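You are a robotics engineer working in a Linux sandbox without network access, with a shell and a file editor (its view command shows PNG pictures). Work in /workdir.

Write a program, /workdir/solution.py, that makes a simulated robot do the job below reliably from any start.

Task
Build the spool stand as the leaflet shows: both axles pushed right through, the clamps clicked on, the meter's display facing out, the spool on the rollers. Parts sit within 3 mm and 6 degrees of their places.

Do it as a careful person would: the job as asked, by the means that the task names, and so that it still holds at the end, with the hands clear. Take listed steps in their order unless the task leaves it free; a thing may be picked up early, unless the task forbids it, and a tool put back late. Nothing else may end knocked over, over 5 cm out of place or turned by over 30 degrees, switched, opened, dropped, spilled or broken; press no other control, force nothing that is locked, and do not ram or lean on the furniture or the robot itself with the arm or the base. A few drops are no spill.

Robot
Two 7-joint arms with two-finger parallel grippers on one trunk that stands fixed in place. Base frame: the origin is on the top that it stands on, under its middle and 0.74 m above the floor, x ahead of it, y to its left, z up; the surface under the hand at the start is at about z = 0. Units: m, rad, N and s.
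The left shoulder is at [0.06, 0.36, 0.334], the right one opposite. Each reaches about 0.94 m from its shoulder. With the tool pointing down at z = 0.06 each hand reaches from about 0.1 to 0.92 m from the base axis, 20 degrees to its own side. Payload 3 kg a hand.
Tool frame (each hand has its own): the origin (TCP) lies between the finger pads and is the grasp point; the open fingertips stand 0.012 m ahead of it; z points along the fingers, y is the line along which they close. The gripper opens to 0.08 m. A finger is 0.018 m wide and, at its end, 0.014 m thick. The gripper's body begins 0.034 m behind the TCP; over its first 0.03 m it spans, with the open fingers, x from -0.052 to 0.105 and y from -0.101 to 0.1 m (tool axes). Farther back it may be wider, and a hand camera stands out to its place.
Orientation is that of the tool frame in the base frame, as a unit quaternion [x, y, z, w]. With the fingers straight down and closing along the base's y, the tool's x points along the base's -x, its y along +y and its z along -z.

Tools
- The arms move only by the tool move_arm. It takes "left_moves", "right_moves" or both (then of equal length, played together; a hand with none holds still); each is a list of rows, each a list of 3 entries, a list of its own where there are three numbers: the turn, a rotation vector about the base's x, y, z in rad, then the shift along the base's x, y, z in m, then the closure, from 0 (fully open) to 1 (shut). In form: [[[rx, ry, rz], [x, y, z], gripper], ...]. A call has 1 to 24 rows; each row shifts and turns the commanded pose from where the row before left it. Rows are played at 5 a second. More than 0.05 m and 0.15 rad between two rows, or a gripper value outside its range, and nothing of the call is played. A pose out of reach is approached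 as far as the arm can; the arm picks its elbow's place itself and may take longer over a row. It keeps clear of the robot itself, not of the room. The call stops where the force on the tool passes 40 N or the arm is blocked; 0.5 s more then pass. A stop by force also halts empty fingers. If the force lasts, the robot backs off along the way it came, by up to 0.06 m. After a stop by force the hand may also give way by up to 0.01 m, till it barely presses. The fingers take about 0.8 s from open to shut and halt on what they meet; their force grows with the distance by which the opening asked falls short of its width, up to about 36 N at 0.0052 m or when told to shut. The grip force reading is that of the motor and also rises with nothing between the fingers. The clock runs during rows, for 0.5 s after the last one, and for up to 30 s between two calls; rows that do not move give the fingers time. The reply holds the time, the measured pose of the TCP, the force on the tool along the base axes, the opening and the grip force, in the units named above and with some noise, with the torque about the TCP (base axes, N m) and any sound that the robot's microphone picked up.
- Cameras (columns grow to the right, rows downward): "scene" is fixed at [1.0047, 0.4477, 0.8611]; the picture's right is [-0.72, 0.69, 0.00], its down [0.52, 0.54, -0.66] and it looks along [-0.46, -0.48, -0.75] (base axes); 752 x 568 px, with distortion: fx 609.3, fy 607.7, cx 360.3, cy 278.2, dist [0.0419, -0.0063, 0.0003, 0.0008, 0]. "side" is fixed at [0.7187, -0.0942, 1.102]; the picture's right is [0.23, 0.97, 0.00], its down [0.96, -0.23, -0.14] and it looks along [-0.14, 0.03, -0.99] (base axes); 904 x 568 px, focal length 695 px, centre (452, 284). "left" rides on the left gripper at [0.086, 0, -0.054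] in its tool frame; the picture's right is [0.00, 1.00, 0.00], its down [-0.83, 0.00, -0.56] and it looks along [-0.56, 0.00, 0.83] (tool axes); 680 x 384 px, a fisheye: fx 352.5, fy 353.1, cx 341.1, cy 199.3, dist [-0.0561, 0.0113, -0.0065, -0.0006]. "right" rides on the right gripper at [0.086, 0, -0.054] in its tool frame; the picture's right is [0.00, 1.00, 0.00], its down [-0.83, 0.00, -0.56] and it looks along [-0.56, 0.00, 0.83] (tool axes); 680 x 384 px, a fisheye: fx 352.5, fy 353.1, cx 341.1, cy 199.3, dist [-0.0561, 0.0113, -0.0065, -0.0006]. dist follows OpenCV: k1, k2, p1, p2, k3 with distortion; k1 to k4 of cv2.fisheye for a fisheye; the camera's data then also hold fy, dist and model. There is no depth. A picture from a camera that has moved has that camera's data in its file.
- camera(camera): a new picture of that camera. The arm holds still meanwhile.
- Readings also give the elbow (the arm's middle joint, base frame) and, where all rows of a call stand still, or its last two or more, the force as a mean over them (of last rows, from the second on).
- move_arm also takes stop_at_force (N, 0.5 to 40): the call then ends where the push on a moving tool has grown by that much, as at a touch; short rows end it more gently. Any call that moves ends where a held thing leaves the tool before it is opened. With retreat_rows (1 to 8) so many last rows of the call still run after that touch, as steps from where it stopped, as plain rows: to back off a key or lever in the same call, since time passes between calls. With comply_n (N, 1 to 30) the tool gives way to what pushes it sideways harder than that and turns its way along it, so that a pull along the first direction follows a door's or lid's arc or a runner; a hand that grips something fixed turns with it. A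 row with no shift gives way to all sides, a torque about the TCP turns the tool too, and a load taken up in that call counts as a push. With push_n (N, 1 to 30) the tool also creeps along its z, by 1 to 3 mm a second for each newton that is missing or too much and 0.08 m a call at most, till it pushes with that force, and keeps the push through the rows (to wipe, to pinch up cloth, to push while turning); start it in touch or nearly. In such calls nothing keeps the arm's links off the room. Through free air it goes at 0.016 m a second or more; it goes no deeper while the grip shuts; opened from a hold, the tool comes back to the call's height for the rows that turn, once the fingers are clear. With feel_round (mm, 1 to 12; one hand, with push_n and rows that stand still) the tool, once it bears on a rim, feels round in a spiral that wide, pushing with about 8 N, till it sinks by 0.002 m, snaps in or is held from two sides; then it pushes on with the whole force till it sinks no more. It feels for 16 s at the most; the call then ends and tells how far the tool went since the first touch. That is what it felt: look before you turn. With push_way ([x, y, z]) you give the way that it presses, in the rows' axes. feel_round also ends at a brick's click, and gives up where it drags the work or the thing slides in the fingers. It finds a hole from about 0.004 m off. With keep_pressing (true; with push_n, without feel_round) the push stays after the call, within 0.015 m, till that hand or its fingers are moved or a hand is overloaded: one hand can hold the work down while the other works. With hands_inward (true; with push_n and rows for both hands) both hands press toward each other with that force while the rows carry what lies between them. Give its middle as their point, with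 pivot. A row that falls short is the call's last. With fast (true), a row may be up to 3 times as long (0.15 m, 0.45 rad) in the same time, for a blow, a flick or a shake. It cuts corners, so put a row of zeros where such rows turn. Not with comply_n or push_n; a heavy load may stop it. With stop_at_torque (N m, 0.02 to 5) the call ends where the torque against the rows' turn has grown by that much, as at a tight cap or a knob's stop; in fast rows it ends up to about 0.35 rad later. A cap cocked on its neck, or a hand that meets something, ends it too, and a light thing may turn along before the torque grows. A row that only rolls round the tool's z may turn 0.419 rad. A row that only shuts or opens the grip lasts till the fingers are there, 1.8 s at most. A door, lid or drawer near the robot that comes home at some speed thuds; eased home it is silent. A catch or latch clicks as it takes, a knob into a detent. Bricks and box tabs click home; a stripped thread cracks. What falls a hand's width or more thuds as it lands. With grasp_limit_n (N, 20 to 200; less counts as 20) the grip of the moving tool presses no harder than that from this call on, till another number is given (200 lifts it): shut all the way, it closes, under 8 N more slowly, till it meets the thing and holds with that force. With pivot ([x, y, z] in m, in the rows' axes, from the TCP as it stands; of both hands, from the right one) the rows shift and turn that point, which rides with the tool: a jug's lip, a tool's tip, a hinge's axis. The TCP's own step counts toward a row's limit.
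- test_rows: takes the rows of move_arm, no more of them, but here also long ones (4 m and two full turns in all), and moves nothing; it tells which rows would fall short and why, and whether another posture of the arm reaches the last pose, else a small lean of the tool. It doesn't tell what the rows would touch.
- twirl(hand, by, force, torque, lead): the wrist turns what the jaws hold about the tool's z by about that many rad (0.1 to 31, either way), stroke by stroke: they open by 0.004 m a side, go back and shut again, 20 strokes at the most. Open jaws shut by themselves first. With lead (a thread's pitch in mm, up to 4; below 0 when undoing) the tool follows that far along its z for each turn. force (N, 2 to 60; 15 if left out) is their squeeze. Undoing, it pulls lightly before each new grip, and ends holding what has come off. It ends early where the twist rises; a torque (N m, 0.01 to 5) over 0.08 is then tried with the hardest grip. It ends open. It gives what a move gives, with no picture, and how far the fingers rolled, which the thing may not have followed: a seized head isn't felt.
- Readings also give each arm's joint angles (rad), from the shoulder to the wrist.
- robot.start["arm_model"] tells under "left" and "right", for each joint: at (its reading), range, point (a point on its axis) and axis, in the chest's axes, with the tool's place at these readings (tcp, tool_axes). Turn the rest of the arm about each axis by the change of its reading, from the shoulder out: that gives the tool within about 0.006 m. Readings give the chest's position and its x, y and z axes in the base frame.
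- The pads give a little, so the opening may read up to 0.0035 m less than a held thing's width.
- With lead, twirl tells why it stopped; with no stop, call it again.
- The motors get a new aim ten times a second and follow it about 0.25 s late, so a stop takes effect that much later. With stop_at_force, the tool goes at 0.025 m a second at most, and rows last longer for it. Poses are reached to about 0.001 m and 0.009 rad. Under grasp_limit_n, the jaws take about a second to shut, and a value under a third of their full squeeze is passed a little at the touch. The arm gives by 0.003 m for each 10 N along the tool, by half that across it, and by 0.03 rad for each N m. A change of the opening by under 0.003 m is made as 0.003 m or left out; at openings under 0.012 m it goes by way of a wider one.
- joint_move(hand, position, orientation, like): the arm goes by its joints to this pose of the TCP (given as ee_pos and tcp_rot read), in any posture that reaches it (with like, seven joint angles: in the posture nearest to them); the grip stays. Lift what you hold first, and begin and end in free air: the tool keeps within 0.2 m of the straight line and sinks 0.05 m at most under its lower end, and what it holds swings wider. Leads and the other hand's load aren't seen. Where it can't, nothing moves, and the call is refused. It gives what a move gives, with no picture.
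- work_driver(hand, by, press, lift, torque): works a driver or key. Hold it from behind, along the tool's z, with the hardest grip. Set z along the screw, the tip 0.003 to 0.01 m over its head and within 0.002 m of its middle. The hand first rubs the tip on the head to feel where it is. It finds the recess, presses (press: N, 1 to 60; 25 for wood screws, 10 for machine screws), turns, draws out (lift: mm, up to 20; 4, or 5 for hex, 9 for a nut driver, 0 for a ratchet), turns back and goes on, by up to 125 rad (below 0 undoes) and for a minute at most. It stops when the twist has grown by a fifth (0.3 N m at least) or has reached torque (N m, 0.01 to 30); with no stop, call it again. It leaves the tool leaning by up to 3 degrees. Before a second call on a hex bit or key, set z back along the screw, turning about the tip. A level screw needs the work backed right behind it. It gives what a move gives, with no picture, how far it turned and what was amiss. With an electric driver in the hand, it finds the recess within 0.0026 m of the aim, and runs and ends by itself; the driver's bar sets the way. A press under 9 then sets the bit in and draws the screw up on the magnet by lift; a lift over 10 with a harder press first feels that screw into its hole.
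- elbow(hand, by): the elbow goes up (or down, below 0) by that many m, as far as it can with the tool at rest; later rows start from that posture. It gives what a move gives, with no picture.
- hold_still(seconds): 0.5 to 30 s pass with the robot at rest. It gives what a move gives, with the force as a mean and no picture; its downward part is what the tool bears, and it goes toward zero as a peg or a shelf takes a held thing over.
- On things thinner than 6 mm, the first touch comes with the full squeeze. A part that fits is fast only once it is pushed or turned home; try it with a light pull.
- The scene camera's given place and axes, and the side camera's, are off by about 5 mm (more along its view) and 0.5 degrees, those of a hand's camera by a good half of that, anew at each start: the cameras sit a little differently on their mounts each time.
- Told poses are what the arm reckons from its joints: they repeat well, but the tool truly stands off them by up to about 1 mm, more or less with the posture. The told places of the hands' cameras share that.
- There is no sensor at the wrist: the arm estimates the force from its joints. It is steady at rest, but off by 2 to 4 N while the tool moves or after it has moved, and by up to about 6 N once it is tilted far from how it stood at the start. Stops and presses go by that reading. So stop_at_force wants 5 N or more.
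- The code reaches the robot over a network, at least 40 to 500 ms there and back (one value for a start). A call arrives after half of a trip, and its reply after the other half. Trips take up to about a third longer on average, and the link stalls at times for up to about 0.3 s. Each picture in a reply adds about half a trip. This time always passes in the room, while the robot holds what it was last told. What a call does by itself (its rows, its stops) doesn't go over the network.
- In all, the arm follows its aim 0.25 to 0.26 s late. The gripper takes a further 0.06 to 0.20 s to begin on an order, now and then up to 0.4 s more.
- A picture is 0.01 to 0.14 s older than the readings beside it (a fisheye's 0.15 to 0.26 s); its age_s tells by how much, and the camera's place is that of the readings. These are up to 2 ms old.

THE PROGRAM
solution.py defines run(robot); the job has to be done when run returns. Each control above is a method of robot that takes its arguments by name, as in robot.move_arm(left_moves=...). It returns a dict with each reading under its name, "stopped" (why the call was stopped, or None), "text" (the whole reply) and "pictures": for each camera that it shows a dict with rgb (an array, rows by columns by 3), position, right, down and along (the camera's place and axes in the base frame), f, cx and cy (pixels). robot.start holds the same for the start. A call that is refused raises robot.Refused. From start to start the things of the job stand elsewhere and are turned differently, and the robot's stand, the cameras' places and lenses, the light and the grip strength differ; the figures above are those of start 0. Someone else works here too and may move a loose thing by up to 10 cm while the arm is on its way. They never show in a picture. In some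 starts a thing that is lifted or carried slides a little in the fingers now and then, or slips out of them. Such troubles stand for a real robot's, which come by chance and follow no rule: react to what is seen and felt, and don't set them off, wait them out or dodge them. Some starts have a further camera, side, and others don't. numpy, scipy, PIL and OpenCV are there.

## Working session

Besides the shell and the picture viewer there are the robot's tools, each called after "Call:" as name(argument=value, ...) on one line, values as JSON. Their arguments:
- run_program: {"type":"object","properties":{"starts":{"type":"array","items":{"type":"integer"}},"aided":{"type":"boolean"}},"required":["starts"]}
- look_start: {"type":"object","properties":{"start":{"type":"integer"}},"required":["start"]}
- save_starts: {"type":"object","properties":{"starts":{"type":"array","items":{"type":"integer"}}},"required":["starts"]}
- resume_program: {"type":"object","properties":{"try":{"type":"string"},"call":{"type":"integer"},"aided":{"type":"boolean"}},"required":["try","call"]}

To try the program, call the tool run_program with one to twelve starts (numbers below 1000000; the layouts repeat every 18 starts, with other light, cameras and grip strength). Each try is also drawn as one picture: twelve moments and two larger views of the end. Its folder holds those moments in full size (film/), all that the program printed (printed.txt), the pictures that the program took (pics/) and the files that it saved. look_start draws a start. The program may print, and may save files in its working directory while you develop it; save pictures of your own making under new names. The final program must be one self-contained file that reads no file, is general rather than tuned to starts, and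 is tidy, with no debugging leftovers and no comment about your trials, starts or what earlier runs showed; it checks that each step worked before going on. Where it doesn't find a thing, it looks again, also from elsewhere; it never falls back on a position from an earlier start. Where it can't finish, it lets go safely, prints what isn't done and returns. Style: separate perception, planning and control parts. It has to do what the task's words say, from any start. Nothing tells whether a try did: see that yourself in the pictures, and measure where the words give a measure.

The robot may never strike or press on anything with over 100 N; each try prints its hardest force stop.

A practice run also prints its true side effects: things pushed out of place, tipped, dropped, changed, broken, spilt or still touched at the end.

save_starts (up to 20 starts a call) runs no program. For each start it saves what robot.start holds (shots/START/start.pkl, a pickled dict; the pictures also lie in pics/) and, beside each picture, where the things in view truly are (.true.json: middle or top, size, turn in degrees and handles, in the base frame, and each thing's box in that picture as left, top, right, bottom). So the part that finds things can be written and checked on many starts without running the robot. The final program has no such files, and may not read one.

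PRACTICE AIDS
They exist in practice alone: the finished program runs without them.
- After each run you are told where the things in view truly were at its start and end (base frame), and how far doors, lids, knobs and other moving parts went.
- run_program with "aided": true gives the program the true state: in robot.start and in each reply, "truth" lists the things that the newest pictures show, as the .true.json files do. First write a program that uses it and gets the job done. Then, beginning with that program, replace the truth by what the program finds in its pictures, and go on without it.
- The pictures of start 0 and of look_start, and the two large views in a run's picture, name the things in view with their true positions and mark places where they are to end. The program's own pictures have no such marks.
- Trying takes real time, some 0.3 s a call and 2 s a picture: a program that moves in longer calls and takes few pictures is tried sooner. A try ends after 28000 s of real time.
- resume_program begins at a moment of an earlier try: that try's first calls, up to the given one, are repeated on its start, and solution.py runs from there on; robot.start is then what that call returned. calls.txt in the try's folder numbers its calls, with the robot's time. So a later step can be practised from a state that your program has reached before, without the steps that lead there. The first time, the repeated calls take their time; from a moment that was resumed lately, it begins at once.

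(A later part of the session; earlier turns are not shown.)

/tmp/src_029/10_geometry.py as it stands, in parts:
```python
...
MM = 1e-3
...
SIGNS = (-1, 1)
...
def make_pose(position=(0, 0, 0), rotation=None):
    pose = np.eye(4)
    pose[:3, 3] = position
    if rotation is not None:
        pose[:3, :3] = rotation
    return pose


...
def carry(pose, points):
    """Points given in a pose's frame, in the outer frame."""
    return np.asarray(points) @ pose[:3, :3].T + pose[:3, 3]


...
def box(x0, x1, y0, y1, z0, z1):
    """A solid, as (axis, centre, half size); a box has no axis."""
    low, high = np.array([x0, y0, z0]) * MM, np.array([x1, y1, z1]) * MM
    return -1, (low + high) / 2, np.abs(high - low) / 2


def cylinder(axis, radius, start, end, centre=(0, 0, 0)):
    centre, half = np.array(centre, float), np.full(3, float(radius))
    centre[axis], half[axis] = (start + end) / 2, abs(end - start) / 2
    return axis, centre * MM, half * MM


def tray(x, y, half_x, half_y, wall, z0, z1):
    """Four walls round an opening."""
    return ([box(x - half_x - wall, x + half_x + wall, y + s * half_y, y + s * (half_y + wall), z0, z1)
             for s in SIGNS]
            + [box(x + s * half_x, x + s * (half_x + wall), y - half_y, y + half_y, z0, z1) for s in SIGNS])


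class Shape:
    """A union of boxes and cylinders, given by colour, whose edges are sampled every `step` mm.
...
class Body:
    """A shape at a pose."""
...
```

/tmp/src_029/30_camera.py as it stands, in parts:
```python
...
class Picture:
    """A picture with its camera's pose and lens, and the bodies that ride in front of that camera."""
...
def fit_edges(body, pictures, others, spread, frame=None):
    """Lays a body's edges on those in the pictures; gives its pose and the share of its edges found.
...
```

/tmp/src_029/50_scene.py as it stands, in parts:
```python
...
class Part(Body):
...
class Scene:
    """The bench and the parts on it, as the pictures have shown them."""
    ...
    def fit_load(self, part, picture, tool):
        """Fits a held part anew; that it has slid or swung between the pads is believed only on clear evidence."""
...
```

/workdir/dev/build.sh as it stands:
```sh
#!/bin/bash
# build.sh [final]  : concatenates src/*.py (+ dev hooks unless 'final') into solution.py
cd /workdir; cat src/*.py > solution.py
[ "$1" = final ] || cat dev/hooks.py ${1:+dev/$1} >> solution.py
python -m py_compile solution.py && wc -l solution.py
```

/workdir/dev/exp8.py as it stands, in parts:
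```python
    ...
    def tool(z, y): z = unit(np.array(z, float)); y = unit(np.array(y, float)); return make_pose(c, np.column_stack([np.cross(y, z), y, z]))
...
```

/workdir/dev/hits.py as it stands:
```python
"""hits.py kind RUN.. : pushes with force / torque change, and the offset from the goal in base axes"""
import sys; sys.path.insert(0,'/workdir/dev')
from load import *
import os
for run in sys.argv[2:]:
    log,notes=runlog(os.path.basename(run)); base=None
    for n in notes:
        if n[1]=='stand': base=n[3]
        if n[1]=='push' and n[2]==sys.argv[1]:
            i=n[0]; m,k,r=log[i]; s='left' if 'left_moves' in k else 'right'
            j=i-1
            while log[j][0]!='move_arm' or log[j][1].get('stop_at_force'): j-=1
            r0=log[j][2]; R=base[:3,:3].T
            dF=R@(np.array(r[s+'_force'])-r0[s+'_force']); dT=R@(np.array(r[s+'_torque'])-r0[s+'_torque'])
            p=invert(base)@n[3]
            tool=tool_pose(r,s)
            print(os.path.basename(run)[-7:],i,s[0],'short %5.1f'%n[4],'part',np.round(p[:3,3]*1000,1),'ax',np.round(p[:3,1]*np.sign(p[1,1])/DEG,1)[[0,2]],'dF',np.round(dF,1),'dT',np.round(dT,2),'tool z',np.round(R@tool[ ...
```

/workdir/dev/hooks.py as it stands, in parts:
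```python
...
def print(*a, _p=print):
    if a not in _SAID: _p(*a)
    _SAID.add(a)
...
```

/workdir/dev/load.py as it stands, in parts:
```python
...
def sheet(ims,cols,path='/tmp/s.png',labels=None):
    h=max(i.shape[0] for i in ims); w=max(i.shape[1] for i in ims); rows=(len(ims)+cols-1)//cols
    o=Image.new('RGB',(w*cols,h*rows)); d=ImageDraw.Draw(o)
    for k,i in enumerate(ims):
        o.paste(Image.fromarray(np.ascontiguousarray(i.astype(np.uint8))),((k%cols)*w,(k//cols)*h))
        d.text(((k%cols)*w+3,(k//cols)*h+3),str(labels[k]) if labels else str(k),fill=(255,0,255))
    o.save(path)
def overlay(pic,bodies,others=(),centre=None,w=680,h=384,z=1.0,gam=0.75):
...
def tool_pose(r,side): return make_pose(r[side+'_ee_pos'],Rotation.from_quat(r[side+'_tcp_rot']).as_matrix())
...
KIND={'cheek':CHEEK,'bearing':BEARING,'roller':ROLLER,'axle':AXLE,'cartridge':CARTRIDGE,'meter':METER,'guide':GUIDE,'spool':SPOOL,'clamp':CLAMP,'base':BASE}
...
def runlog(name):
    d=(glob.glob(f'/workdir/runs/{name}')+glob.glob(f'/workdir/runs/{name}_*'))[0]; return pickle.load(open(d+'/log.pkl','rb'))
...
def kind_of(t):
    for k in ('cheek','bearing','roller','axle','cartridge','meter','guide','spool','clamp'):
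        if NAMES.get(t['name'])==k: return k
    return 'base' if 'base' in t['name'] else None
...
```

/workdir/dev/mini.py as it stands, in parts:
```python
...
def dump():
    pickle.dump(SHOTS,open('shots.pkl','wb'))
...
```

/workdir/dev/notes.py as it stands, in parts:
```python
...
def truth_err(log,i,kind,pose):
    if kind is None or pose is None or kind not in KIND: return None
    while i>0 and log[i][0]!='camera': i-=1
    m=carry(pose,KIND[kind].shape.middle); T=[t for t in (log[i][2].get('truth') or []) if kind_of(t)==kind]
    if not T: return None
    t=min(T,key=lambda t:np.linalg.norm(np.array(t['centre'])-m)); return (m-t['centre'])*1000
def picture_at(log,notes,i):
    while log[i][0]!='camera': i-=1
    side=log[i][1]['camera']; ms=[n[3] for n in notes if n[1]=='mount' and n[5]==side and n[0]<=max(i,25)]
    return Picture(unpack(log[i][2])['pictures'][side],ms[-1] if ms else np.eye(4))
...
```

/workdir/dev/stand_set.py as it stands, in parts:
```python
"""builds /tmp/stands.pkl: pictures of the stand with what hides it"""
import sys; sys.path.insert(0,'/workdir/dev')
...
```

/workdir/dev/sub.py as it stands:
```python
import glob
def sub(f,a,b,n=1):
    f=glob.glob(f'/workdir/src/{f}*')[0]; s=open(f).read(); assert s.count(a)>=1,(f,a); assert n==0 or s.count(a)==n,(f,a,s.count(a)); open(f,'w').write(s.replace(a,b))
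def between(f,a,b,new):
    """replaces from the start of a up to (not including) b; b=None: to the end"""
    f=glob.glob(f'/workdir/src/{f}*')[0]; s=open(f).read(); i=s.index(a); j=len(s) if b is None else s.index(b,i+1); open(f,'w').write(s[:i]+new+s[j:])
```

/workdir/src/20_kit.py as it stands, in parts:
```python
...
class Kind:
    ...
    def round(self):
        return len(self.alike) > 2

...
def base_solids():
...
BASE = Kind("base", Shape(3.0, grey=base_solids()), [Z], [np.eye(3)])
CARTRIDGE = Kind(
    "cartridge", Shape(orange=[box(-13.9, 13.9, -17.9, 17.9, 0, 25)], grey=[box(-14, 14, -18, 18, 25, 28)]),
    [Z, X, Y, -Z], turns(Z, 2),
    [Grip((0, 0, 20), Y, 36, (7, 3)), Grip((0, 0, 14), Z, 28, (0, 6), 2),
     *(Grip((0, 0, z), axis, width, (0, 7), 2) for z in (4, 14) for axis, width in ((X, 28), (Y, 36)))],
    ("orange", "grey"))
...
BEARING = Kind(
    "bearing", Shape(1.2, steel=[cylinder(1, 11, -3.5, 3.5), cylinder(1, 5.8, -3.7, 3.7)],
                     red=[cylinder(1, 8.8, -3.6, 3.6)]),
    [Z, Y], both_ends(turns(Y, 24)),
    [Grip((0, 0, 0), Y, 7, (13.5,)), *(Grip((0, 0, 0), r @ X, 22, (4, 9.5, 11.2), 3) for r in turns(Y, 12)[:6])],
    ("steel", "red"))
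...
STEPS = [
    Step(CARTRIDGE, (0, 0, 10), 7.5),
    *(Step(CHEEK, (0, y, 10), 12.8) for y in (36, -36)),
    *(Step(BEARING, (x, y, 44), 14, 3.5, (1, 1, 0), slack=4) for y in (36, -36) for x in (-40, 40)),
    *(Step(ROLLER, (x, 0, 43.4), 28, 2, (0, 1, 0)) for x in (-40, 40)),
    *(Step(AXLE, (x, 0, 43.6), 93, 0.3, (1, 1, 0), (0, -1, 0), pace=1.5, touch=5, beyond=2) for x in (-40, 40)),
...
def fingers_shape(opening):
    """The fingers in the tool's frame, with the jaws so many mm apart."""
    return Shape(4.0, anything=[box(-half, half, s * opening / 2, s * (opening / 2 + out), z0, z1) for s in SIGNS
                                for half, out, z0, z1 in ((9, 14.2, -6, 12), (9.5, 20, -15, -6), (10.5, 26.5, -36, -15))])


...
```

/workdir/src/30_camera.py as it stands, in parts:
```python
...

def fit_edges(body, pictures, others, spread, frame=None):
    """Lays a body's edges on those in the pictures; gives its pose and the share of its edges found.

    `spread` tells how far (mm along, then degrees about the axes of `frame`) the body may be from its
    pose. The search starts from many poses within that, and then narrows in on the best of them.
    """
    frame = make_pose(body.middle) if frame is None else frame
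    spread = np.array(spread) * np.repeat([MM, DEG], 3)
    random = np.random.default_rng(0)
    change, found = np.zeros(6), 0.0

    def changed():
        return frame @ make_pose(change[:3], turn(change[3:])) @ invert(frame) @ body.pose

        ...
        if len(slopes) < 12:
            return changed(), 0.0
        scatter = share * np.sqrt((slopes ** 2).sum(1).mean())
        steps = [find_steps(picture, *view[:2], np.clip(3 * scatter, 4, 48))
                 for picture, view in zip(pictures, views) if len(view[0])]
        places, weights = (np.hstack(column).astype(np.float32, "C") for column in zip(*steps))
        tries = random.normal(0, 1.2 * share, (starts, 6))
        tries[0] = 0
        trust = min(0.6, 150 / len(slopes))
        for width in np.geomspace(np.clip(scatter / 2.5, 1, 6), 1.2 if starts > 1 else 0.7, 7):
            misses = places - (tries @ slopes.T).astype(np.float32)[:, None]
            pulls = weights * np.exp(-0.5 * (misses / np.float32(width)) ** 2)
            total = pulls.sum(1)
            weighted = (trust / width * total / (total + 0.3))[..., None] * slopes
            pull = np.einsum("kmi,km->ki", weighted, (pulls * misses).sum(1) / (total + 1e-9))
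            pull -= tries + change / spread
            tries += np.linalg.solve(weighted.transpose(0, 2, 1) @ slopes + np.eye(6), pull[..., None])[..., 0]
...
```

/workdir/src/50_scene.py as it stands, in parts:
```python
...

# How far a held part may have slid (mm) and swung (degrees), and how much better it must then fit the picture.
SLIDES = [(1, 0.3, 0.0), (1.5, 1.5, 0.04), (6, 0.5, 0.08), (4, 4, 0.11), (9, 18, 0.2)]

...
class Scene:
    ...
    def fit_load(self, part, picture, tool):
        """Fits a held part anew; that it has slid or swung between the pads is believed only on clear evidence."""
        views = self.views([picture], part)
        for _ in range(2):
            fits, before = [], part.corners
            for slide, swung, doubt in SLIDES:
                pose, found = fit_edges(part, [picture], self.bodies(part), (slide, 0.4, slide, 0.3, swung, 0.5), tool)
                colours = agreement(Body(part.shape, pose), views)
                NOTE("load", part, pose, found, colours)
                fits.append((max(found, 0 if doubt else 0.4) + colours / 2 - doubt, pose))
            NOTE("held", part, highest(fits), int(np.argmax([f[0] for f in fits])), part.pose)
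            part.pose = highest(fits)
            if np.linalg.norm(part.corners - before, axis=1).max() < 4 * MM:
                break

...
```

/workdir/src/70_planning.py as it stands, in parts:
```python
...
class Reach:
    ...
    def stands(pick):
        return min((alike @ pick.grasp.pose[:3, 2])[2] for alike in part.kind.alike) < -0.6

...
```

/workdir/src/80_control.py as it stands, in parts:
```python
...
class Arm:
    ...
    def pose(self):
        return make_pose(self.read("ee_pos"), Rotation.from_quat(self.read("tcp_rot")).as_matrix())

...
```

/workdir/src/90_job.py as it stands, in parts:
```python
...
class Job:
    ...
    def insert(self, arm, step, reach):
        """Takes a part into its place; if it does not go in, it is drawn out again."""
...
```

```bash
cd /workdir; export OMP_NUM_THREADS=1; python - <<'E'
import sys; sys.path.insert(0,'/workdir/dev')
from sub import *
between('20','def base_solids():','BASE = ','''def base_solids():
    solids = [box(-97.5, 97.5, -57.6, 57.6, 0.8, 9.4), *tray(0, 0, 15.3, 19.3, 2.1, 10, 17.8),
              *tray(83, 0, 8.1, 25.1, 2.2, 10, 18.5), *tray(-85, 0, 7, 7, 2.2, 10, 26.9)]
    for side in SIGNS:
        solids += tray(0, side * 36, 61.2, 7.2, 2, 10, 22.5)
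        for x in (-40, 40):
            solids += [box(x + x0, x + x1, side * 11, side * 17, 10, top)
                       for x0, x1, top in ((-15.7, -12.65, 47), (-12.65, 12.65, 31.7), (12.65, 15.7, 47))]
    return solids


''')
E
cat > dev/held_stats.py <<'E'
"""per kind: which slide hypothesis won, and how the fit compares with the truth (hover pictures only)"""
import sys; sys.path.insert(0,'/workdir/dev')
from load import *
from notes import truth_err
import os,collections
S=collections.defaultdict(list)
for run in sys.argv[1:]:
    run=os.path.basename(run); log,notes=runlog(run); last={}
    for n in notes:
        if n[1]=='held': last.setdefault(n[0],[]).append(n)
    for i,ns in last.items():
        if any(m[0]==i and m[1]=='misfit' for m in notes): continue
        n=ns[-1]; e=truth_err(log,i,n[2],n[3])
        if e is None: continue
        m=carry(n[3],KIND[n[2]].shape.middle); t=min((t for t in log[i][2]['truth'] if kind_of(t)==n[2]),key=lambda t:np.linalg.norm(t['centre']-m))
        side=log[i][1]['camera']; tool=tool_pose(next(log[j][2] for j in range(i,0,-1) if log[j][0]!='camera'),side)
        k=KIND[n[2]]; tilt=np.degrees(np.arccos(abs(n[3][2,1]))) if k.round else np.degrees(np.arccos(n[3][2,2]))
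        tt=t.get('tilt',0); tt=min(tt,180-tt) if k.round else tt
        S[n[2]].append((ns[0][4],tilt-tt,*(e@tool[:3,:3]),run,i))
for k,v in S.items():
    A=np.array([x[:5] for x in v],float)
    print(k,len(v),'hyp',np.bincount(A[:,0].astype(int),minlength=5),'tilt err>2:',[(x[5][-2:],x[6],round(x[1])) for x in v if abs(x[1])>2],'tool xyz mean',np.round(A[:,2:].mean(0),1),'sd',np.round(A[:,2:].std(0),1))
E
python dev/held_stats.py runs/029_* runs/026_*
```

```text
cartridge 16 hyp [10  3  2  1  0] tilt err>2: [('44', 35, 8), ('44', 37, -5)] tool xyz mean [-0.1 -0.1  0.1] sd [0.9 0.5 0.9]
cheek 26 hyp [22  4  0  0  0] tilt err>2: [] tool xyz mean [ 0.   0.2 -0.5] sd [0.6 0.8 0.6]
bearing 54 hyp [40  5  6  2  1] tilt err>2: [] tool xyz mean [-0.7 -0.1 -0.1] sd [2.  0.7 1.5]
roller 36 hyp [32  4  0  0  0] tilt err>2: [] tool xyz mean [-0.9 -0.   0.1] sd [0.7 0.4 0.7]
axle 25 hyp [25  0  0  0  0] tilt err>2: [] tool xyz mean [-1.1  0.1  0.3] sd [1.1 0.6 0.4]
clamp 24 hyp [20  4  0  0  0] tilt err>2: [] tool xyz mean [-0.3 -0.2  0.4] sd [0.4 0.6 0.6]
guide 12 hyp [11  1  0  0  0] tilt err>2: [] tool xyz mean [-0.8  0.1 -0.1] sd [0.5 0.9 0.6]
meter 23 hyp [13  9  0  1  0] tilt err>2: [('40', 405, 2), ('41', 354, 7), ('41', 356, -7), ('44', 371, 5), ('44', 389, 4), ('45', 355, -4), ('46', 482, -4), ('46', 507, -4), ('46', 548, 2), ('20', 376, 3), ('23', 390, 7), ('23', 392, -7), ('27', 366, 2), ('27', 374, -3), ('27', 408, 3), ('34', 392, 90)] tool xyz mean [-0.6 -0.   0.4] sd [1.5 0.7 1.3]
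spool 10 hyp [10  0  0  0  0] tilt err>2: [] tool xyz mean [-0.4  0.  -0.2] sd [0.5 0.3 0.6]
```

```bash
cd /workdir; export OMP_NUM_THREADS=1; cat >> dev/held_stats.py <<'E'
for k in ('bearing','cartridge','axle'):
    for x in S[k]:
        if x[0]>0 or np.linalg.norm(x[2:5])>2: print(k,x[5],x[6],'hyp',x[0],np.round(x[2:5],1))
E
python dev/held_stats.py runs/029_* runs/026_* | tail -n +10
```

```text
bearing 029_start42 168 hyp 2 [-2.1 -0.2  1.5]
bearing 029_start44 168 hyp 2 [-0.  -0.2  0.2]
bearing 029_start45 93 hyp 1 [-1.8 -0.5  1.2]
bearing 029_start45 157 hyp 4 [-4.3 -0.   2.5]
bearing 029_start45 159 hyp 3 [ 0.4 -0.1 -0.5]
bearing 029_start46 125 hyp 1 [-2.1 -1.2  1. ]
bearing 026_start20 174 hyp 1 [-0.7 -1.2  0.1]
bearing 026_start23 182 hyp 1 [-1.3  0.4  0.1]
bearing 026_start24 91 hyp 0 [ 5.9  0.4 -5.1]
bearing 026_start24 93 hyp 0 [ 6.8  0.7 -7.2]
bearing 026_start24 97 hyp 2 [-4.9 -0.3  3.3]
bearing 026_start24 100 hyp 0 [-4.4  1.2  2.4]
bearing 026_start24 159 hyp 3 [-3.5 -0.7  1.5]
bearing 026_start24 179 hyp 2 [-3.1 -0.4  0.8]
bearing 026_start27 103 hyp 0 [ 1.9  0.  -0.8]
bearing 026_start27 152 hyp 1 [-1.2  0.2  0.7]
bearing 026_start34 95 hyp 0 [-1.9  1.3 -0.9]
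bearing 026_start34 115 hyp 2 [-1.3  1.5 -0.4]
bearing 026_start34 135 hyp 2 [-3.8  1.4  0.8]
bearing 026_start34 160 hyp 0 [-2.   0.9 -0.8]
cartridge 029_start40 30 hyp 1 [-0.7  0.6 -0.4]
cartridge 029_start40 39 hyp 1 [-0.3 -0.1  0.3]
cartridge 029_start44 33 hyp 2 [-1.6 -0.5  1.5]
cartridge 029_start44 35 hyp 3 [ 1.1 -0.3  2.5]
cartridge 029_start44 37 hyp 1 [ 1.2 -0.   1.2]
cartridge 026_start34 30 hyp 2 [-2.1  0.7  0.1]
axle 029_start40 308 hyp 0 [-1.3  1.8  0.6]
axle 026_start23 298 hyp 0 [-2.2  0.7  0.2]
axle 026_start24 361 hyp 0 [-2.1  1.   0.9]
axle 026_start27 245 hyp 0 [-2.  -0.4  0.6]
axle 026_start34 232 hyp 0 [-3.7 -0.5 -0.1]
axle 026_start34 268 hyp 0 [-3.9 -1.  -0.2]
```

```bash
cd /workdir; cat > /tmp/v.py <<'E'
import sys; sys.path.insert(0,'/workdir/dev')
from load import *
from notes import picture_at
ims=[]
for run,i,k,z in (('029_start45',157,0,5),('029_start42',168,0,5),('029_start44',33,0,2.6),('026_start34',30,0,2.6)):
    log,notes=runlog(run); pic=picture_at(log,notes,i)
    ns=[n for n in notes if n[0]==i and n[1]=='load']
    b=Body(KIND[ns[0][2]].shape,ns[k][3])
    ims.append(overlay(pic,[b],z=z,w=680,h=520,centre=b.middle,gam=0.7))
sheet(ims,2)
E
OMP_NUM_THREADS=1 python /tmp/v.py
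```

```text
(no output)
```

View /tmp/s.png

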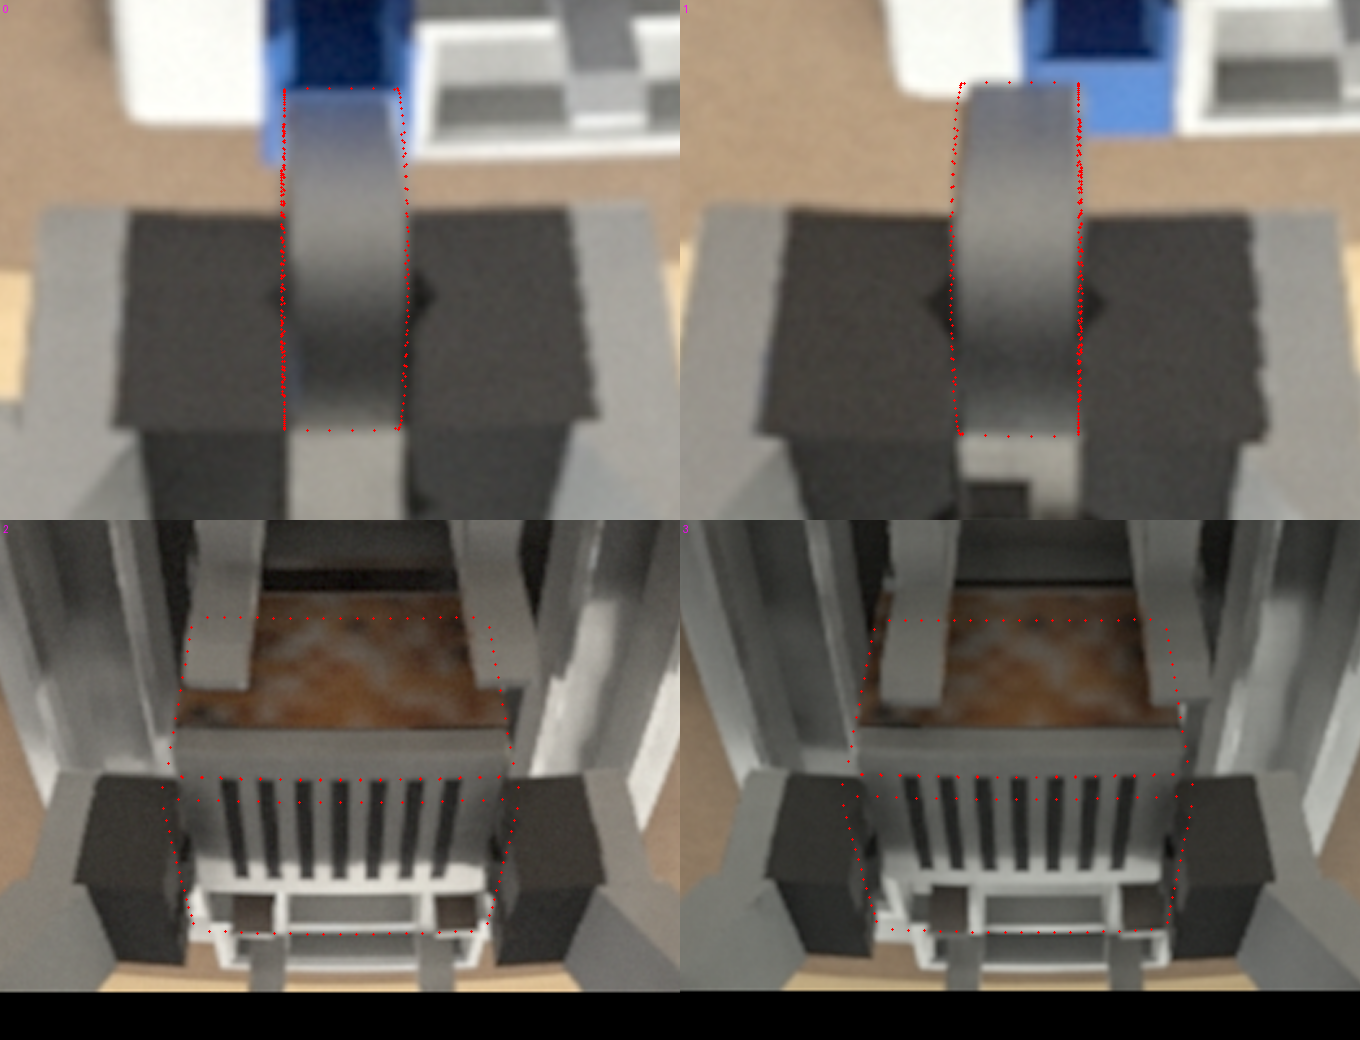

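```bash
cd /workdir; export OMP_NUM_THREADS=1; cat > dev/held_eval.py <<'E'
"""re-runs fit_load on logged in-hand pictures"""
import sys; sys.path.insert(0,'/workdir/dev')
import load
from load import *
from notes import picture_at
import os
def dataset():
    if os.path.exists('/tmp/helds.pkl'): return pickle.load(open('/tmp/helds.pkl','rb'))
    H=[]
    S={(d['run'],d['i']):d for d in pickle.load(open('/tmp/stands.pkl','rb'))}
    for run in dict.fromkeys(r for r,_ in S):
        log,notes=runlog(run); first={}
        for n in notes:
            if n[1]=='held': first.setdefault(n[0],n)
        board=[n for n in notes if n[1]=='state'][0][5]['board']
        for i,n in first.items():
            if (run,i) not in S: continue
            m=carry(n[3],KIND[n[2]].shape.middle); T=[t for t in log[i][2]['truth'] if kind_of(t)==n[2]]
            if not T: continue
            t=min(T,key=lambda t:np.linalg.norm(t['centre']-m))
            if np.linalg.norm(t['centre']-m)<0.02: H.append(dict(S[run,i],kind=n[2],prior=n[5],truth=t,board=board))
    pickle.dump(H,open('/tmp/helds.pkl','wb')); return H
H=dataset()
def refit(d):
    p=Picture.__new__(Picture); p.__dict__.update(d['pic']); p.rgb=p.rgb.astype(np.float32); p.screens=[Body(fingers_shape(d['width']),d['tool'])]
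    s=Scene.__new__(Scene); s.board=d['board']; s.leaflet=[]; k=KIND[d['kind']]
    part=Part(k.shape,d['prior'],k,held=True)
    s.parts=[Part(BASE.shape,d['fit'],BASE),part]+[Part(STEPS[j].kind.shape,d['fit']@make_pose(np.array(STEPS[j].place)*MM),STEPS[j].kind,STEPS[j]) for j in d['seated']]
    s.fit_load(part,p,d['tool'])
    tilt=np.degrees(np.arccos(abs(part.pose[2,1]))) if k.round else np.degrees(np.arccos(part.pose[2,2]))
    tt=d['truth'].get('tilt',0); tt=min(tt,180-tt) if k.round else tt
    return [*((part.middle-d['truth']['centre'])*1000@d['tool'][:3,:3]),tilt-tt]
def evaluate(name,kinds=None):
    from multiprocessing import Pool
    D=[d for d in H if not kinds or d['kind'] in kinds]
    with Pool(2) as pool: E=np.array(pool.map(refit,D))
    K=np.array([d['kind'] for d in D]); print(name)
    for k in dict.fromkeys(K):
        e=E[K==k]; bad=[(d['run'][-2:],d['i'],*np.round(x[[0,2,3]]).astype(int).tolist()) for d,x in zip(D,E) if d['kind']==k and (np.hypot(x[0],x[2])>3 or 3<abs(x[3])<80)]
        print('  %-9s'%k,len(e),'mean',np.round(e.mean(0)[:3],1),'sd',np.round(e.std(0)[:3],1),' '.join(str(b).replace(' ','').replace("'",'') for b in bad))
E
python - <<'E'
import sys; sys.path.insert(0,'/workdir/dev')
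from sub import *
sub('50','''# How far a held part may have slid (mm) and swung (degrees), and how much better it must then fit the picture.
SLIDES = [(1, 0.3, 0.0), (1.5, 1.5, 0.04), (6, 0.5, 0.08), (4, 4, 0.11), (9, 18, 0.2)]''','''# How far a held part may have slid (mm across and along the fingers) and swung (degrees), and how much better it
# must then fit the picture.
SLIDES = [(1, 1, 0.3, 0.0), (1.5, 1.5, 1.5, 0.04), (6, 6, 0.5, 0.08), (4, 4, 4, 0.11), (9, 9, 18, 0.2)]''')
sub('50','for slide, swung, doubt in SLIDES:','for across, along, swung, doubt in SLIDES:')
sub('50','(slide, 0.4, slide, 0.3, swung, 0.5)','(across, 0.4, along, 0.3, swung, 0.5)')
E
cat > /tmp/t.py <<'E'
import sys; sys.path.insert(0,"/workdir/dev")
from held_eval import *
t=time.time(); evaluate('as is'); print(time.time()-t)
load.SLIDES[:]=[(1,1,.3,0),(1.2,1.5,1.5,.04),(1,7,.5,.08),(2,5,4,.11),(9,9,18,.2)]; evaluate('along')
E
python /tmp/t.py
```

```text
as is
  cartridge 29 mean [-0.3 -0.1 -0.4] sd [2.7 0.6 1.7] (40,35,-14,-8,54) (44,35,1,3,8) (44,37,1,1,-5) (46,40,1,1,5)
  cheek     50 mean [ 0.1  0.2 -0.5] sd [0.6 0.8 0.6] 
  bearing   102 mean [-0.6 -0.1 -0.1] sd [1.6 0.7 1.2] (24,91,6,-5,0) (24,93,7,-7,1) (24,97,-5,3,0) (24,100,-4,2,0) (24,159,-3,1,1) (24,162,-4,2,1) (24,179,-3,1,1) (34,135,-4,1,1) (34,143,-3,1,1) (45,157,-4,3,1)
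  roller    60 mean [-0.8 -0.   0. ] sd [0.7 0.4 0.8] (24,206,-2,2,1) (34,211,-3,-1,0)
  axle      50 mean [-1.2  0.1  0.4] sd [1.3 0.6 1. ] (23,293,-6,7,-5) (34,232,-4,0,0) (34,251,-3,0,0) (34,268,-4,0,0) (34,278,-4,0,0)
  clamp     36 mean [-0.4 -0.2  0.5] sd [0.5 0.6 0.6] 
  guide     24 mean [-0.7  0.2  0. ] sd [0.6 0.9 0.5] 
  meter     31 mean [-0.1 -0.2 -0.7] sd [1.1 0.6 0.8] (20,388,3,-2,38) (23,395,0,-2,-3) (44,393,-1,0,-4) (45,360,-1,0,-5) (46,552,-1,0,-4)
  spool     20 mean [-0.5 -0.  -0.1] sd [0.5 0.4 0.5] 
50.86951231956482
along
  cartridge 29 mean [-0.4 -0.1 -0.3] sd [2.7 0.6 1.7] (23,31,1,1,4) (34,39,-1,0,4) (40,35,-14,-8,54) (44,35,1,3,8) (44,37,1,1,-5) (46,40,1,1,5)
  cheek     50 mean [ 0.1  0.2 -0.5] sd [0.6 0.8 0.6] 
  bearing   102 mean [-0.6 -0.1 -0.1] sd [1.6 0.7 1.2] (24,91,7,-6,0) (24,93,7,-7,1) (24,97,-5,3,0) (24,100,-4,2,0) (24,121,-3,2,1) (24,159,-3,1,1) (24,162,-4,2,1) (34,143,-3,1,1) (45,157,-4,3,1)
  roller    60 mean [-0.8 -0.   0. ] sd [0.7 0.4 0.8] (34,211,-3,-1,0)
  axle      50 mean [-1.2  0.1  0.4] sd [1.3 0.6 1. ] (23,293,-6,7,-5) (34,232,-4,0,0) (34,251,-3,0,0) (34,268,-4,0,0) (34,278,-4,0,0)
  clamp     36 mean [-0.4 -0.2  0.5] sd [0.5 0.6 0.6] 
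  guide     24 mean [-0.8  0.2  0. ] sd [0.6 0.9 0.5] 
  meter     31 mean [-0.3 -0.2 -0.6] sd [1.1 0.6 0.8] (20,388,-4,2,-3) (23,395,0,-2,-3) (44,393,-1,0,-4) (45,360,-1,0,-5) (46,552,-1,0,-4)
  spool     20 mean [-0.5 -0.  -0.1] sd [0.5 0.4 0.5] 
```

```bash
cd /workdir; export OMP_NUM_THREADS=1; cat > /tmp/t.py <<'E'
import sys; sys.path.insert(0,"/workdir/dev")
from held_eval import *
A=[(1,1,.3,0),(1.2,1.5,1.5,.04),(1,7,.5,.08),(2,5,4,.11),(9,9,18,.2)]; B=list(load.SLIDES)
for S,nm in ((B,'iso'),(A,'along')):
  load.SLIDES[:]=S
  for w,r in ((3.3,11),(3.15,11),(3.3,10.85)):
    BEARING.shape=Shape(1.2,steel=[cylinder(1,r,-w,w),cylinder(1,5.8,-w-.2,w+.2)],red=[cylinder(1,8.8,-w-.1,w+.1)]); evaluate('%s w %.2f r %.2f'%(nm,w,r),['bearing'])
load.SLIDES[:]=B
for a,b,c,d,h in ((13.9,17.9,14,18,25),(13.6,17.6,13.7,17.7,25),(13.5,17.5,14,18,24),(13.5,17.5,14,18,25),(13.9,17.9,14,18,24),(13.9,17.9,14,18,23)):
    CARTRIDGE.shape=Shape(orange=[box(-a,a,-b,b,0,h)],grey=[box(-c,c,-d,d,h,28)]); evaluate(str((a,b,c,d,h)),['cartridge'])
E
python /tmp/t.py
```

```text
iso w 3.30 r 11.00
  bearing   102 mean [ 0.6 -0.1 -0.9] sd [2.5 0.7 1.6] (23,164,3,-2,1) (24,91,-3,4,1) (24,93,8,-8,1) (24,162,-4,2,1) (24,187,3,-2,0) (29,122,3,-2,1) (29,167,3,-2,0) (34,115,0,-5,1) (34,143,2,-5,1) (44,124,3,-3,1) (44,128,3,-2,1) (44,172,3,-2,0) (45,118,4,-3,0) (45,159,19,-10,1) (45,163,5,-3,1) (46,108,3,-2,1)
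iso w 3.15 r 11.00
  bearing   102 mean [ 1.2 -0.1 -1.4] sd [2.8 0.7 2.2] (20,132,7,-5,1) (20,174,18,-13,1) (24,93,4,-6,1) (24,97,6,-6,1) (24,121,-3,2,1) (24,135,2,-3,0) (24,143,4,-3,0) (24,162,6,-7,1) (29,117,6,-5,1) (34,100,6,-8,1) (34,115,1,-6,1) (34,135,2,-5,1) (34,143,-4,0,1) (34,165,6,-6,1) (40,114,4,-4,0) (42,99,3,-2,1) (42,104,3,-2,1) (42,149,4,-3,0) (44,109,4,-4,1) (44,168,6,-4,0) (45,159,7,-2,0) (45,163,7,-4,1) (46,108,5,-3,1)
iso w 3.30 r 10.85
  bearing   102 mean [ 0.5 -0.1 -1. ] sd [1.7 0.7 1.4] (24,93,8,-8,1) (24,162,-4,2,1) (24,187,3,-3,0) (29,122,3,-2,1) (29,167,3,-2,0) (34,115,0,-5,1) (34,119,3,-5,1) (34,143,2,-5,1) (44,128,3,-2,1) (45,118,5,-4,0) (45,159,-4,2,1) (45,163,5,-3,1) (46,108,3,-2,1)
along w 3.30 r 11.00
  bearing   102 mean [ 0.2 -0.1 -0.7] sd [1.5 0.7 1.3] (24,93,8,-8,1) (24,121,-3,1,1) (24,162,-4,2,1) (34,115,0,-5,1) (34,119,3,-4,1) (34,143,3,-3,1) (44,124,2,-3,1) (44,151,3,-2,1) (45,118,4,-3,0) (45,163,3,-2,1)
along w 3.15 r 11.00
  bearing   102 mean [ 0.7 -0.1 -1.1] sd [2.1 0.7 1.8] (20,132,8,-4,1) (20,174,4,-4,1) (24,93,4,-6,1) (24,97,6,-6,1) (24,121,6,-6,1) (24,135,2,-3,0) (24,143,2,-2,0) (24,162,-4,2,1) (34,100,5,-8,1) (34,115,1,-6,1) (34,135,2,-4,1) (34,143,-4,0,1) (34,165,5,-5,1) (42,99,3,-2,1) (42,104,2,-5,1) (42,149,4,-3,0) (44,128,5,-3,1) (44,168,6,-4,0) (45,159,-3,2,1) (45,163,6,-3,1)
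along w 3.30 r 10.85
  bearing   102 mean [ 0.2 -0.1 -0.9] sd [1.7 0.7 1.5] (23,141,-1,-9,0) (24,91,1,-3,1) (24,93,8,-8,1) (24,162,-4,2,1) (29,167,5,-3,0) (34,143,3,-4,1) (41,148,0,-5,1) (45,118,4,-3,0) (45,159,-4,2,1) (45,163,5,-3,1)
(13.9, 17.9, 14, 18, 25)
  cartridge 29 mean [-0.3 -0.1 -0.4] sd [2.7 0.6 1.7] (40,35,-14,-8,54) (44,35,1,3,8) (44,37,1,1,-5) (46,40,1,1,5)
(13.6, 17.6, 13.7, 17.7, 25)
  cartridge 29 mean [ 1.  -0.2 -0.6] sd [1.  0.5 0.8] (23,31,2,0,4) (34,39,0,0,3) (44,35,3,1,8) (44,37,2,0,-5) (46,34,3,0,5)
(13.5, 17.5, 14, 18, 24)
  cartridge 29 mean [-1.3 -0.3 -0.4] sd [2.5 0.6 1.8] (40,35,-13,-9,53) (44,37,2,-3,1) (46,40,-3,-1,7)
(13.5, 17.5, 14, 18, 25)
  cartridge 29 mean [-0.6 -0.2 -0.6] sd [2.6 0.6 1.8] (40,35,-13,-9,53) (42,37,1,1,4) (44,37,2,-3,2)
(13.9, 17.9, 14, 18, 24)
  cartridge 29 mean [-2.4 -0.1  0.1] sd [3.7 0.8 2.8] (20,31,-3,1,0) (24,27,-4,2,0) (34,32,-3,1,-1) (34,39,-17,12,0) (40,35,-14,-8,54)
(13.9, 17.9, 14, 18, 23)
  cartridge 29 mean [-1.8 -0.2 -0.3] sd [3.4 0.7 2.6] (20,31,-3,1,0) (27,33,1,-3,0) (27,36,-6,2,0) (29,35,0,-1,4) (34,30,-2,-1,4) (34,32,-3,1,-1) (34,39,-8,-1,11) (42,37,-17,11,1) (44,37,1,1,-9) (44,42,1,-1,-5)
```

```bash
cd /workdir; export OMP_NUM_THREADS=1; python - <<'E'
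import sys; sys.path.insert(0,'/workdir/dev')
from sub import *
sub('30','def fit_edges(body, pictures, others, spread, frame=None):','def fit_edges(body, pictures, others, spread, frame=None, worth=150):')
sub('30','trust = min(0.6, 150 / len(slopes))','trust = min(0.6, worth / len(slopes))')
sub('30','''pose. The search starts from many poses within that, and then narrows in on the best of them.''','''pose. The search starts from many poses within that, and then narrows in on the best of them.
    Against the spread, all the edges together count as `worth` measurements.''')
sub('50','(across, 0.4, along, 0.3, swung, 0.5), tool)','(across, 0.4, along, 0.3, swung, 0.5), tool, WORTH)')
sub('50','DBG = 0','DBG = 0; WORTH = 150')
E
cat > /tmp/t.py <<'E'
import sys; sys.path.insert(0,"/workdir/dev")
from held_eval import *
A=[(1,1,.3,0),(1.2,1.5,1.5,.04),(1,7,.5,.08),(2,5,4,.11),(9,9,18,.2)]; B=list(load.SLIDES)
w=3.45; BEARING.shape=Shape(1.2,steel=[cylinder(1,11,-w,w),cylinder(1,5.8,-w-.15,w+.15)],red=[cylinder(1,8.8,-w-.07,w+.07)])
CARTRIDGE.shape=Shape(orange=[box(-13.7,13.7,-17.7,17.7,0,25)],grey=[box(-13.9,13.9,-17.9,17.9,25,28)])
for S,nm,worth in ((A,'along',150),(A,'along',25),(B,'iso',25),(A,'along',8)):
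    load.SLIDES[:]=S; load.WORTH=worth; evaluate('%s %d'%(nm,worth))
E
python /tmp/t.py
```

```text
along 150
  cartridge 29 mean [ 0.6 -0.2 -0.2] sd [1.1 0.5 0.8] (23,31,1,1,4) (40,30,0,0,4) (42,33,2,0,4) (44,35,2,2,8) (45,30,3,1,5) (46,34,2,1,5) (46,40,1,1,4)
  cheek     50 mean [ 0.1  0.2 -0.5] sd [0.6 0.8 0.6] 
  bearing   102 mean [-0.5 -0.1 -0.2] sd [1.4 0.7 1.1] (24,93,7,-7,1) (24,97,-5,3,1) (24,100,-3,2,0) (24,162,-4,2,1) (34,143,-3,1,1) (45,157,-4,2,1) (45,159,-3,2,1)
  roller    60 mean [-0.8 -0.   0. ] sd [0.7 0.4 0.8] (34,211,-3,-1,0) (34,216,-3,-1,-2)
  axle      50 mean [-1.2  0.1  0.4] sd [1.3 0.6 1. ] (23,293,-6,7,-5) (34,232,-4,0,0) (34,251,-3,0,0) (34,268,-4,0,0) (34,278,-4,0,0)
  clamp     36 mean [-0.4 -0.2  0.5] sd [0.5 0.6 0.6] 
  guide     24 mean [-0.8  0.2  0. ] sd [0.6 0.9 0.5] 
  meter     31 mean [-0.3 -0.2 -0.6] sd [1.1 0.6 0.8] (20,388,-4,2,-3) (23,395,0,-2,-3) (44,393,-1,0,-4) (45,360,-1,0,-5) (46,552,-1,0,-4)
  spool     20 mean [-0.5 -0.  -0.1] sd [0.5 0.4 0.5] 
along 25
  cartridge 29 mean [ 0.6 -0.2 -0.2] sd [1.1 0.5 0.8] (23,31,1,1,4) (42,33,2,0,4) (44,35,2,2,8) (45,30,3,1,5) (46,34,2,1,5) (46,40,1,1,4)
  cheek     50 mean [ 0.   0.2 -0.4] sd [0.6 0.8 0.6] 
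  bearing   102 mean [-0.4 -0.1 -0.3] sd [1.3 0.7 1. ] (24,93,7,-7,1) (24,100,-4,3,0) (24,162,-4,2,1) (34,143,-3,1,1) (45,157,-4,2,1)
  roller    60 mean [-0.8 -0.  -0. ] sd [0.8 0.4 0.8] (24,206,-2,2,2) (24,211,-2,3,1) (34,211,-3,-1,0) (34,216,-3,-1,-1)
  axle      50 mean [-1.   0.1  0.3] sd [1.4 0.6 1. ] (23,293,-6,7,-5) (34,232,-4,0,0) (34,251,-3,0,0) (34,268,-4,0,0) (34,278,-4,0,0)
  clamp     36 mean [-0.4 -0.2  0.4] sd [0.5 0.6 0.6] 
  guide     24 mean [-0.8  0.2  0. ] sd [0.6 0.9 0.5] 
  meter     31 mean [-0.4 -0.2 -0.6] sd [1.1 0.6 0.8] (20,388,-4,2,-3) (23,395,0,-2,-4) (44,393,-1,0,-4) (45,360,-1,0,-5) (46,482,1,0,-4) (46,552,-1,0,-4)
  spool     20 mean [-0.5  0.  -0.1] sd [0.5 0.4 0.5] 
iso 25
  cartridge 29 mean [ 0.5 -0.2 -0.2] sd [1.1 0.5 0.8] (42,33,2,0,4) (44,35,2,2,8) (44,37,2,1,-6) (45,30,3,1,5) (46,34,2,1,5) (46,40,1,1,4)
  cheek     50 mean [ 0.1  0.2 -0.4] sd [0.6 0.8 0.6] 
  bearing   102 mean [-0.3 -0.1 -0.3] sd [2.  0.7 1.2] (24,93,7,-7,1) (24,100,-4,3,0) (24,159,-3,1,1) (24,162,-4,2,1) (34,135,-3,0,1) (34,143,-3,1,1) (45,157,-4,2,1) (45,159,14,-7,1)
  roller    60 mean [-0.8 -0.  -0. ] sd [0.9 0.4 0.8] (24,206,-2,2,2) (24,211,-2,3,1) (34,197,2,-2,1) (34,211,-3,-1,0) (34,216,-3,-1,-1)
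  axle      50 mean [-1.   0.1  0.4] sd [1.4 0.6 1. ] (23,293,-6,7,-5) (34,232,-4,0,0) (34,251,-3,0,0) (34,268,-4,0,0) (34,278,-4,0,0)
  clamp     36 mean [-0.4 -0.2  0.4] sd [0.5 0.6 0.6] 
  guide     24 mean [-0.8  0.2  0. ] sd [0.6 0.9 0.5] 
  meter     31 mean [-0.2 -0.2 -0.7] sd [1.1 0.6 0.8] (20,388,3,-2,38) (23,395,0,-2,-4) (44,393,-1,0,-4) (45,360,-1,0,-5) (46,482,1,0,-4) (46,552,-1,0,-4)
  spool     20 mean [-0.5  0.  -0.1] sd [0.5 0.4 0.5] 
along 8
  cartridge 29 mean [ 0.1 -0.1 -0.1] sd [1.  0.5 0.7] (23,31,1,1,4) (40,30,0,0,4) (44,37,2,2,-9) (46,34,2,1,5)
  cheek     50 mean [-0.   0.2 -0.3] sd [0.6 0.8 0.6] 
  bearing   102 mean [-0.5 -0.1 -0.3] sd [1.4 0.7 1.1] (24,93,6,-6,1) (24,100,-4,3,0) (24,121,-4,2,1) (24,162,-4,2,1) (34,135,-3,0,1) (34,143,-3,1,1) (40,166,-2,-5,1) (41,127,0,-3,1) (45,159,-4,2,1)
  roller    60 mean [-0.8 -0.   0. ] sd [0.8 0.4 0.7] (20,202,1,-2,-3) (24,211,-2,3,1) (34,211,-3,-1,0) (34,216,-3,-1,0)
  axle      50 mean [-0.9  0.1  0.2] sd [1.4 0.6 0.9] (23,293,-5,6,-4) (34,232,-4,0,0) (34,251,-3,0,0) (34,268,-4,0,0) (34,278,-4,0,0)
  clamp     36 mean [-0.4 -0.2  0.3] sd [0.5 0.6 0.6] 
  guide     24 mean [-0.8  0.1  0. ] sd [0.6 0.8 0.5] 
  meter     31 mean [-0.6 -0.2 -0.5] sd [1.1 0.5 0.9] (20,388,-4,2,-3) (23,395,0,-3,-4) (44,393,-1,1,-4) (45,360,-1,0,39) (46,482,1,0,-4) (46,552,-1,0,-4)
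  spool     20 mean [-0.5  0.  -0.1] sd [0.5 0.4 0.4] 
```

```bash
cd /workdir; export OMP_NUM_THREADS=1; python - <<'E'
import sys; sys.path.insert(0,'/workdir/dev')
from sub import *
sub('30',', frame=None, worth=150):',', frame=None):')
sub('30','worth / len(slopes)','150 / len(slopes)')
sub('30','''
    Against the spread, all the edges together count as `worth` measurements.''','')
sub('50',', tool, WORTH)',', tool)')
sub('50','DBG = 0; WORTH = 150','DBG = 0')
sub('50','SLIDES = [(1, 1, 0.3, 0.0), (1.5, 1.5, 1.5, 0.04), (6, 6, 0.5, 0.08), (4, 4, 4, 0.11), (9, 9, 18, 0.2)]','SLIDES = [(1, 1, 0.3, 0.0), (1.2, 1.5, 1.5, 0.04), (1, 7, 0.5, 0.08), (2, 5, 4, 0.11), (9, 9, 18, 0.2)]')
sub('20','''steel=[cylinder(1, 11, -3.5, 3.5), cylinder(1, 5.8, -3.7, 3.7)],
                     red=[cylinder(1, 8.8, -3.6, 3.6)]),''','''steel=[cylinder(1, 11, -3.42, 3.42), cylinder(1, 5.8, -3.6, 3.6)],
                     red=[cylinder(1, 8.8, -3.51, 3.51)]),''')
E
cat > /tmp/t.py <<'E'
import sys; sys.path.insert(0,"/workdir/dev")
from held_eval import *
evaluate('bearing',['bearing'])
for a,b,c,d,h,z0,z1 in ((13.9,17.9,14,18,25,0,28),(13.9,17.9,13.7,17.8,25,0,27.7),(13.9,17.9,13.7,17.8,25.3,0,27.7),(13.6,17.6,13.7,17.8,25.3,0,27.7),(13.6,17.8,13.7,17.9,25.3,.4,27.7),(13.9,17.9,14,18,25,.6,28),(13.9,17.9,14,18,25.4,0,28),(13.9,17.9,14,18,25,0,27.5),(13.5,17.9,13.6,18,25,0,28)):
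    CARTRIDGE.shape=Shape(orange=[box(-a,a,-b,b,z0,h)],grey=[box(-c,c,-d,d,h,z1)]); evaluate(str((a,b,c,d,h,z0,z1)),['cartridge'])
E
python /tmp/t.py
```

```text
bearing
  bearing   102 mean [-0.3 -0.1 -0.4] sd [1.3 0.7 1.2] (24,93,7,-8,1) (24,100,-3,2,0) (24,121,-3,2,1) (24,162,-4,2,1) (34,143,0,-4,1) (41,127,-1,-3,1) (42,176,-3,1,1) (45,157,-4,2,1)
(13.9, 17.9, 14, 18, 25, 0, 28)
  cartridge 29 mean [-0.4 -0.1 -0.3] sd [2.7 0.6 1.7] (23,31,1,1,4) (34,39,-1,0,4) (40,35,-14,-8,54) (44,35,1,3,8) (44,37,1,1,-5) (46,40,1,1,5)
(13.9, 17.9, 13.7, 17.8, 25, 0, 27.7)
  cartridge 29 mean [ 0.5 -0.1 -0.5] sd [0.9 0.6 0.8] (20,31,1,1,4) (20,35,1,1,3) (40,30,-1,-1,4) (40,39,-1,-1,3) (42,37,2,0,3) (44,37,1,1,-4) (46,40,2,1,4)
(13.9, 17.9, 13.7, 17.8, 25.3, 0, 27.7)
  cartridge 29 mean [ 0.3 -0.1 -0.6] sd [1.1 0.6 1. ] (27,36,2,-2,0) (41,28,0,-2,4) (44,37,1,-3,5) (45,30,0,0,3) (46,40,2,1,3)
(13.6, 17.6, 13.7, 17.8, 25.3, 0, 27.7)
  cartridge 29 mean [ 0.5 -0.2 -0.7] sd [1.3 0.6 1.4] (40,30,1,-4,2) (40,39,1,-4,0) (42,33,-1,0,3) (44,37,2,-3,5) (45,30,3,-4,-1)
(13.6, 17.8, 13.7, 17.9, 25.3, 0.4, 27.7)
  cartridge 29 mean [ 0.6 -0.1 -0.4] sd [1.2 0.6 1.3] (40,30,-1,-1,3) (44,37,5,4,3) (45,30,1,-1,3)
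(13.9, 17.9, 14, 18, 25, 0.6, 28)
  cartridge 29 mean [-0.6 -0.1 -0.8] sd [2.6 0.6 1.5] (34,39,-1,0,4) (40,35,-14,-8,54) (46,40,1,1,5)
(13.9, 17.9, 14, 18, 25.4, 0, 28)
  cartridge 29 mean [ 0.4 -0.1 -0.4] sd [0.9 0.6 1. ] (20,35,1,1,3) (34,39,0,0,3) (42,37,1,1,3) (44,37,1,-2,4) (46,40,1,1,4)
(13.9, 17.9, 14, 18, 25, 0, 27.5)
  cartridge 29 mean [-0.2 -0.1 -0.9] sd [2.7 0.6 1.6] (20,35,1,1,3) (40,30,-1,-1,3) (40,35,-14,-8,54) (44,37,1,-2,4) (46,40,1,1,4)
(13.5, 17.9, 13.6, 18, 25, 0, 28)
  cartridge 29 mean [ 0.  -0.1 -0.7] sd [2.7 0.6 1.6] (20,35,1,1,3) (40,35,-14,-8,54) (42,33,1,0,3) (46,40,1,1,4)
```

```bash
cd /workdir; python - <<'E'
import sys; sys.path.insert(0,'/workdir/dev')
from sub import *
sub('20','box(-13.9, 13.9, -17.9, 17.9, 0, 25)], grey=[box(-14, 14, -18, 18, 25, 28)]','box(-13.9, 13.9, -17.9, 17.9, 0, 25.3)], grey=[box(-14, 14, -18, 18, 25.3, 28)]')
E
dev/build.sh; OMP_NUM_THREADS=1 timeout 500 python dev/t_plan.py 3 2>&1 | tail -15
```

```text
2173 solution.py
cheek [0. 1. 0.] ok 3/3 picks [2, 2, 2] hand 3 12s
cheek [-0. -0. -1.] ok 3/3 picks [2, 2, 2] hand 3 9s
bearing [0. 0. 1.] ok 1/3 picks [0, 1, 0] hand 0 2s
     [ 0.42 -0.12] 339 NO PICK
     [0.48 0.33] 103 NO PICK
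bearing [0. 1. 0.] ok 2/3 picks [0, 2, 2] hand 2 13s
     [ 0.55 -0.08] 75 NO PICK
roller [0. 0. 1.] ok 3/3 picks [1, 2, 1] hand 0 6s
roller [0. 1. 0.] ok 3/3 picks [1, 1, 2] hand 0 5s
axle [0. 0. 1.] ok 3/3 picks [1, 1, 2] hand 0 15s
axle [0.   0.06 1.  ] ok 3/3 picks [1, 1, 1] hand 0 8s
clamp [0. 0. 1.] ok 3/3 picks [1, 1, 1] hand 0 2s
clamp [0. 1. 0.] ok 3/3 picks [2, 2, 2] hand 3 12s
clamp [-0. -0. -1.] ok 3/3 picks [2, 2, 2] hand 3 11s
guide [0. 0. 1.] ok 3/3 picks [1, 1, 1] hand 0 5s
```

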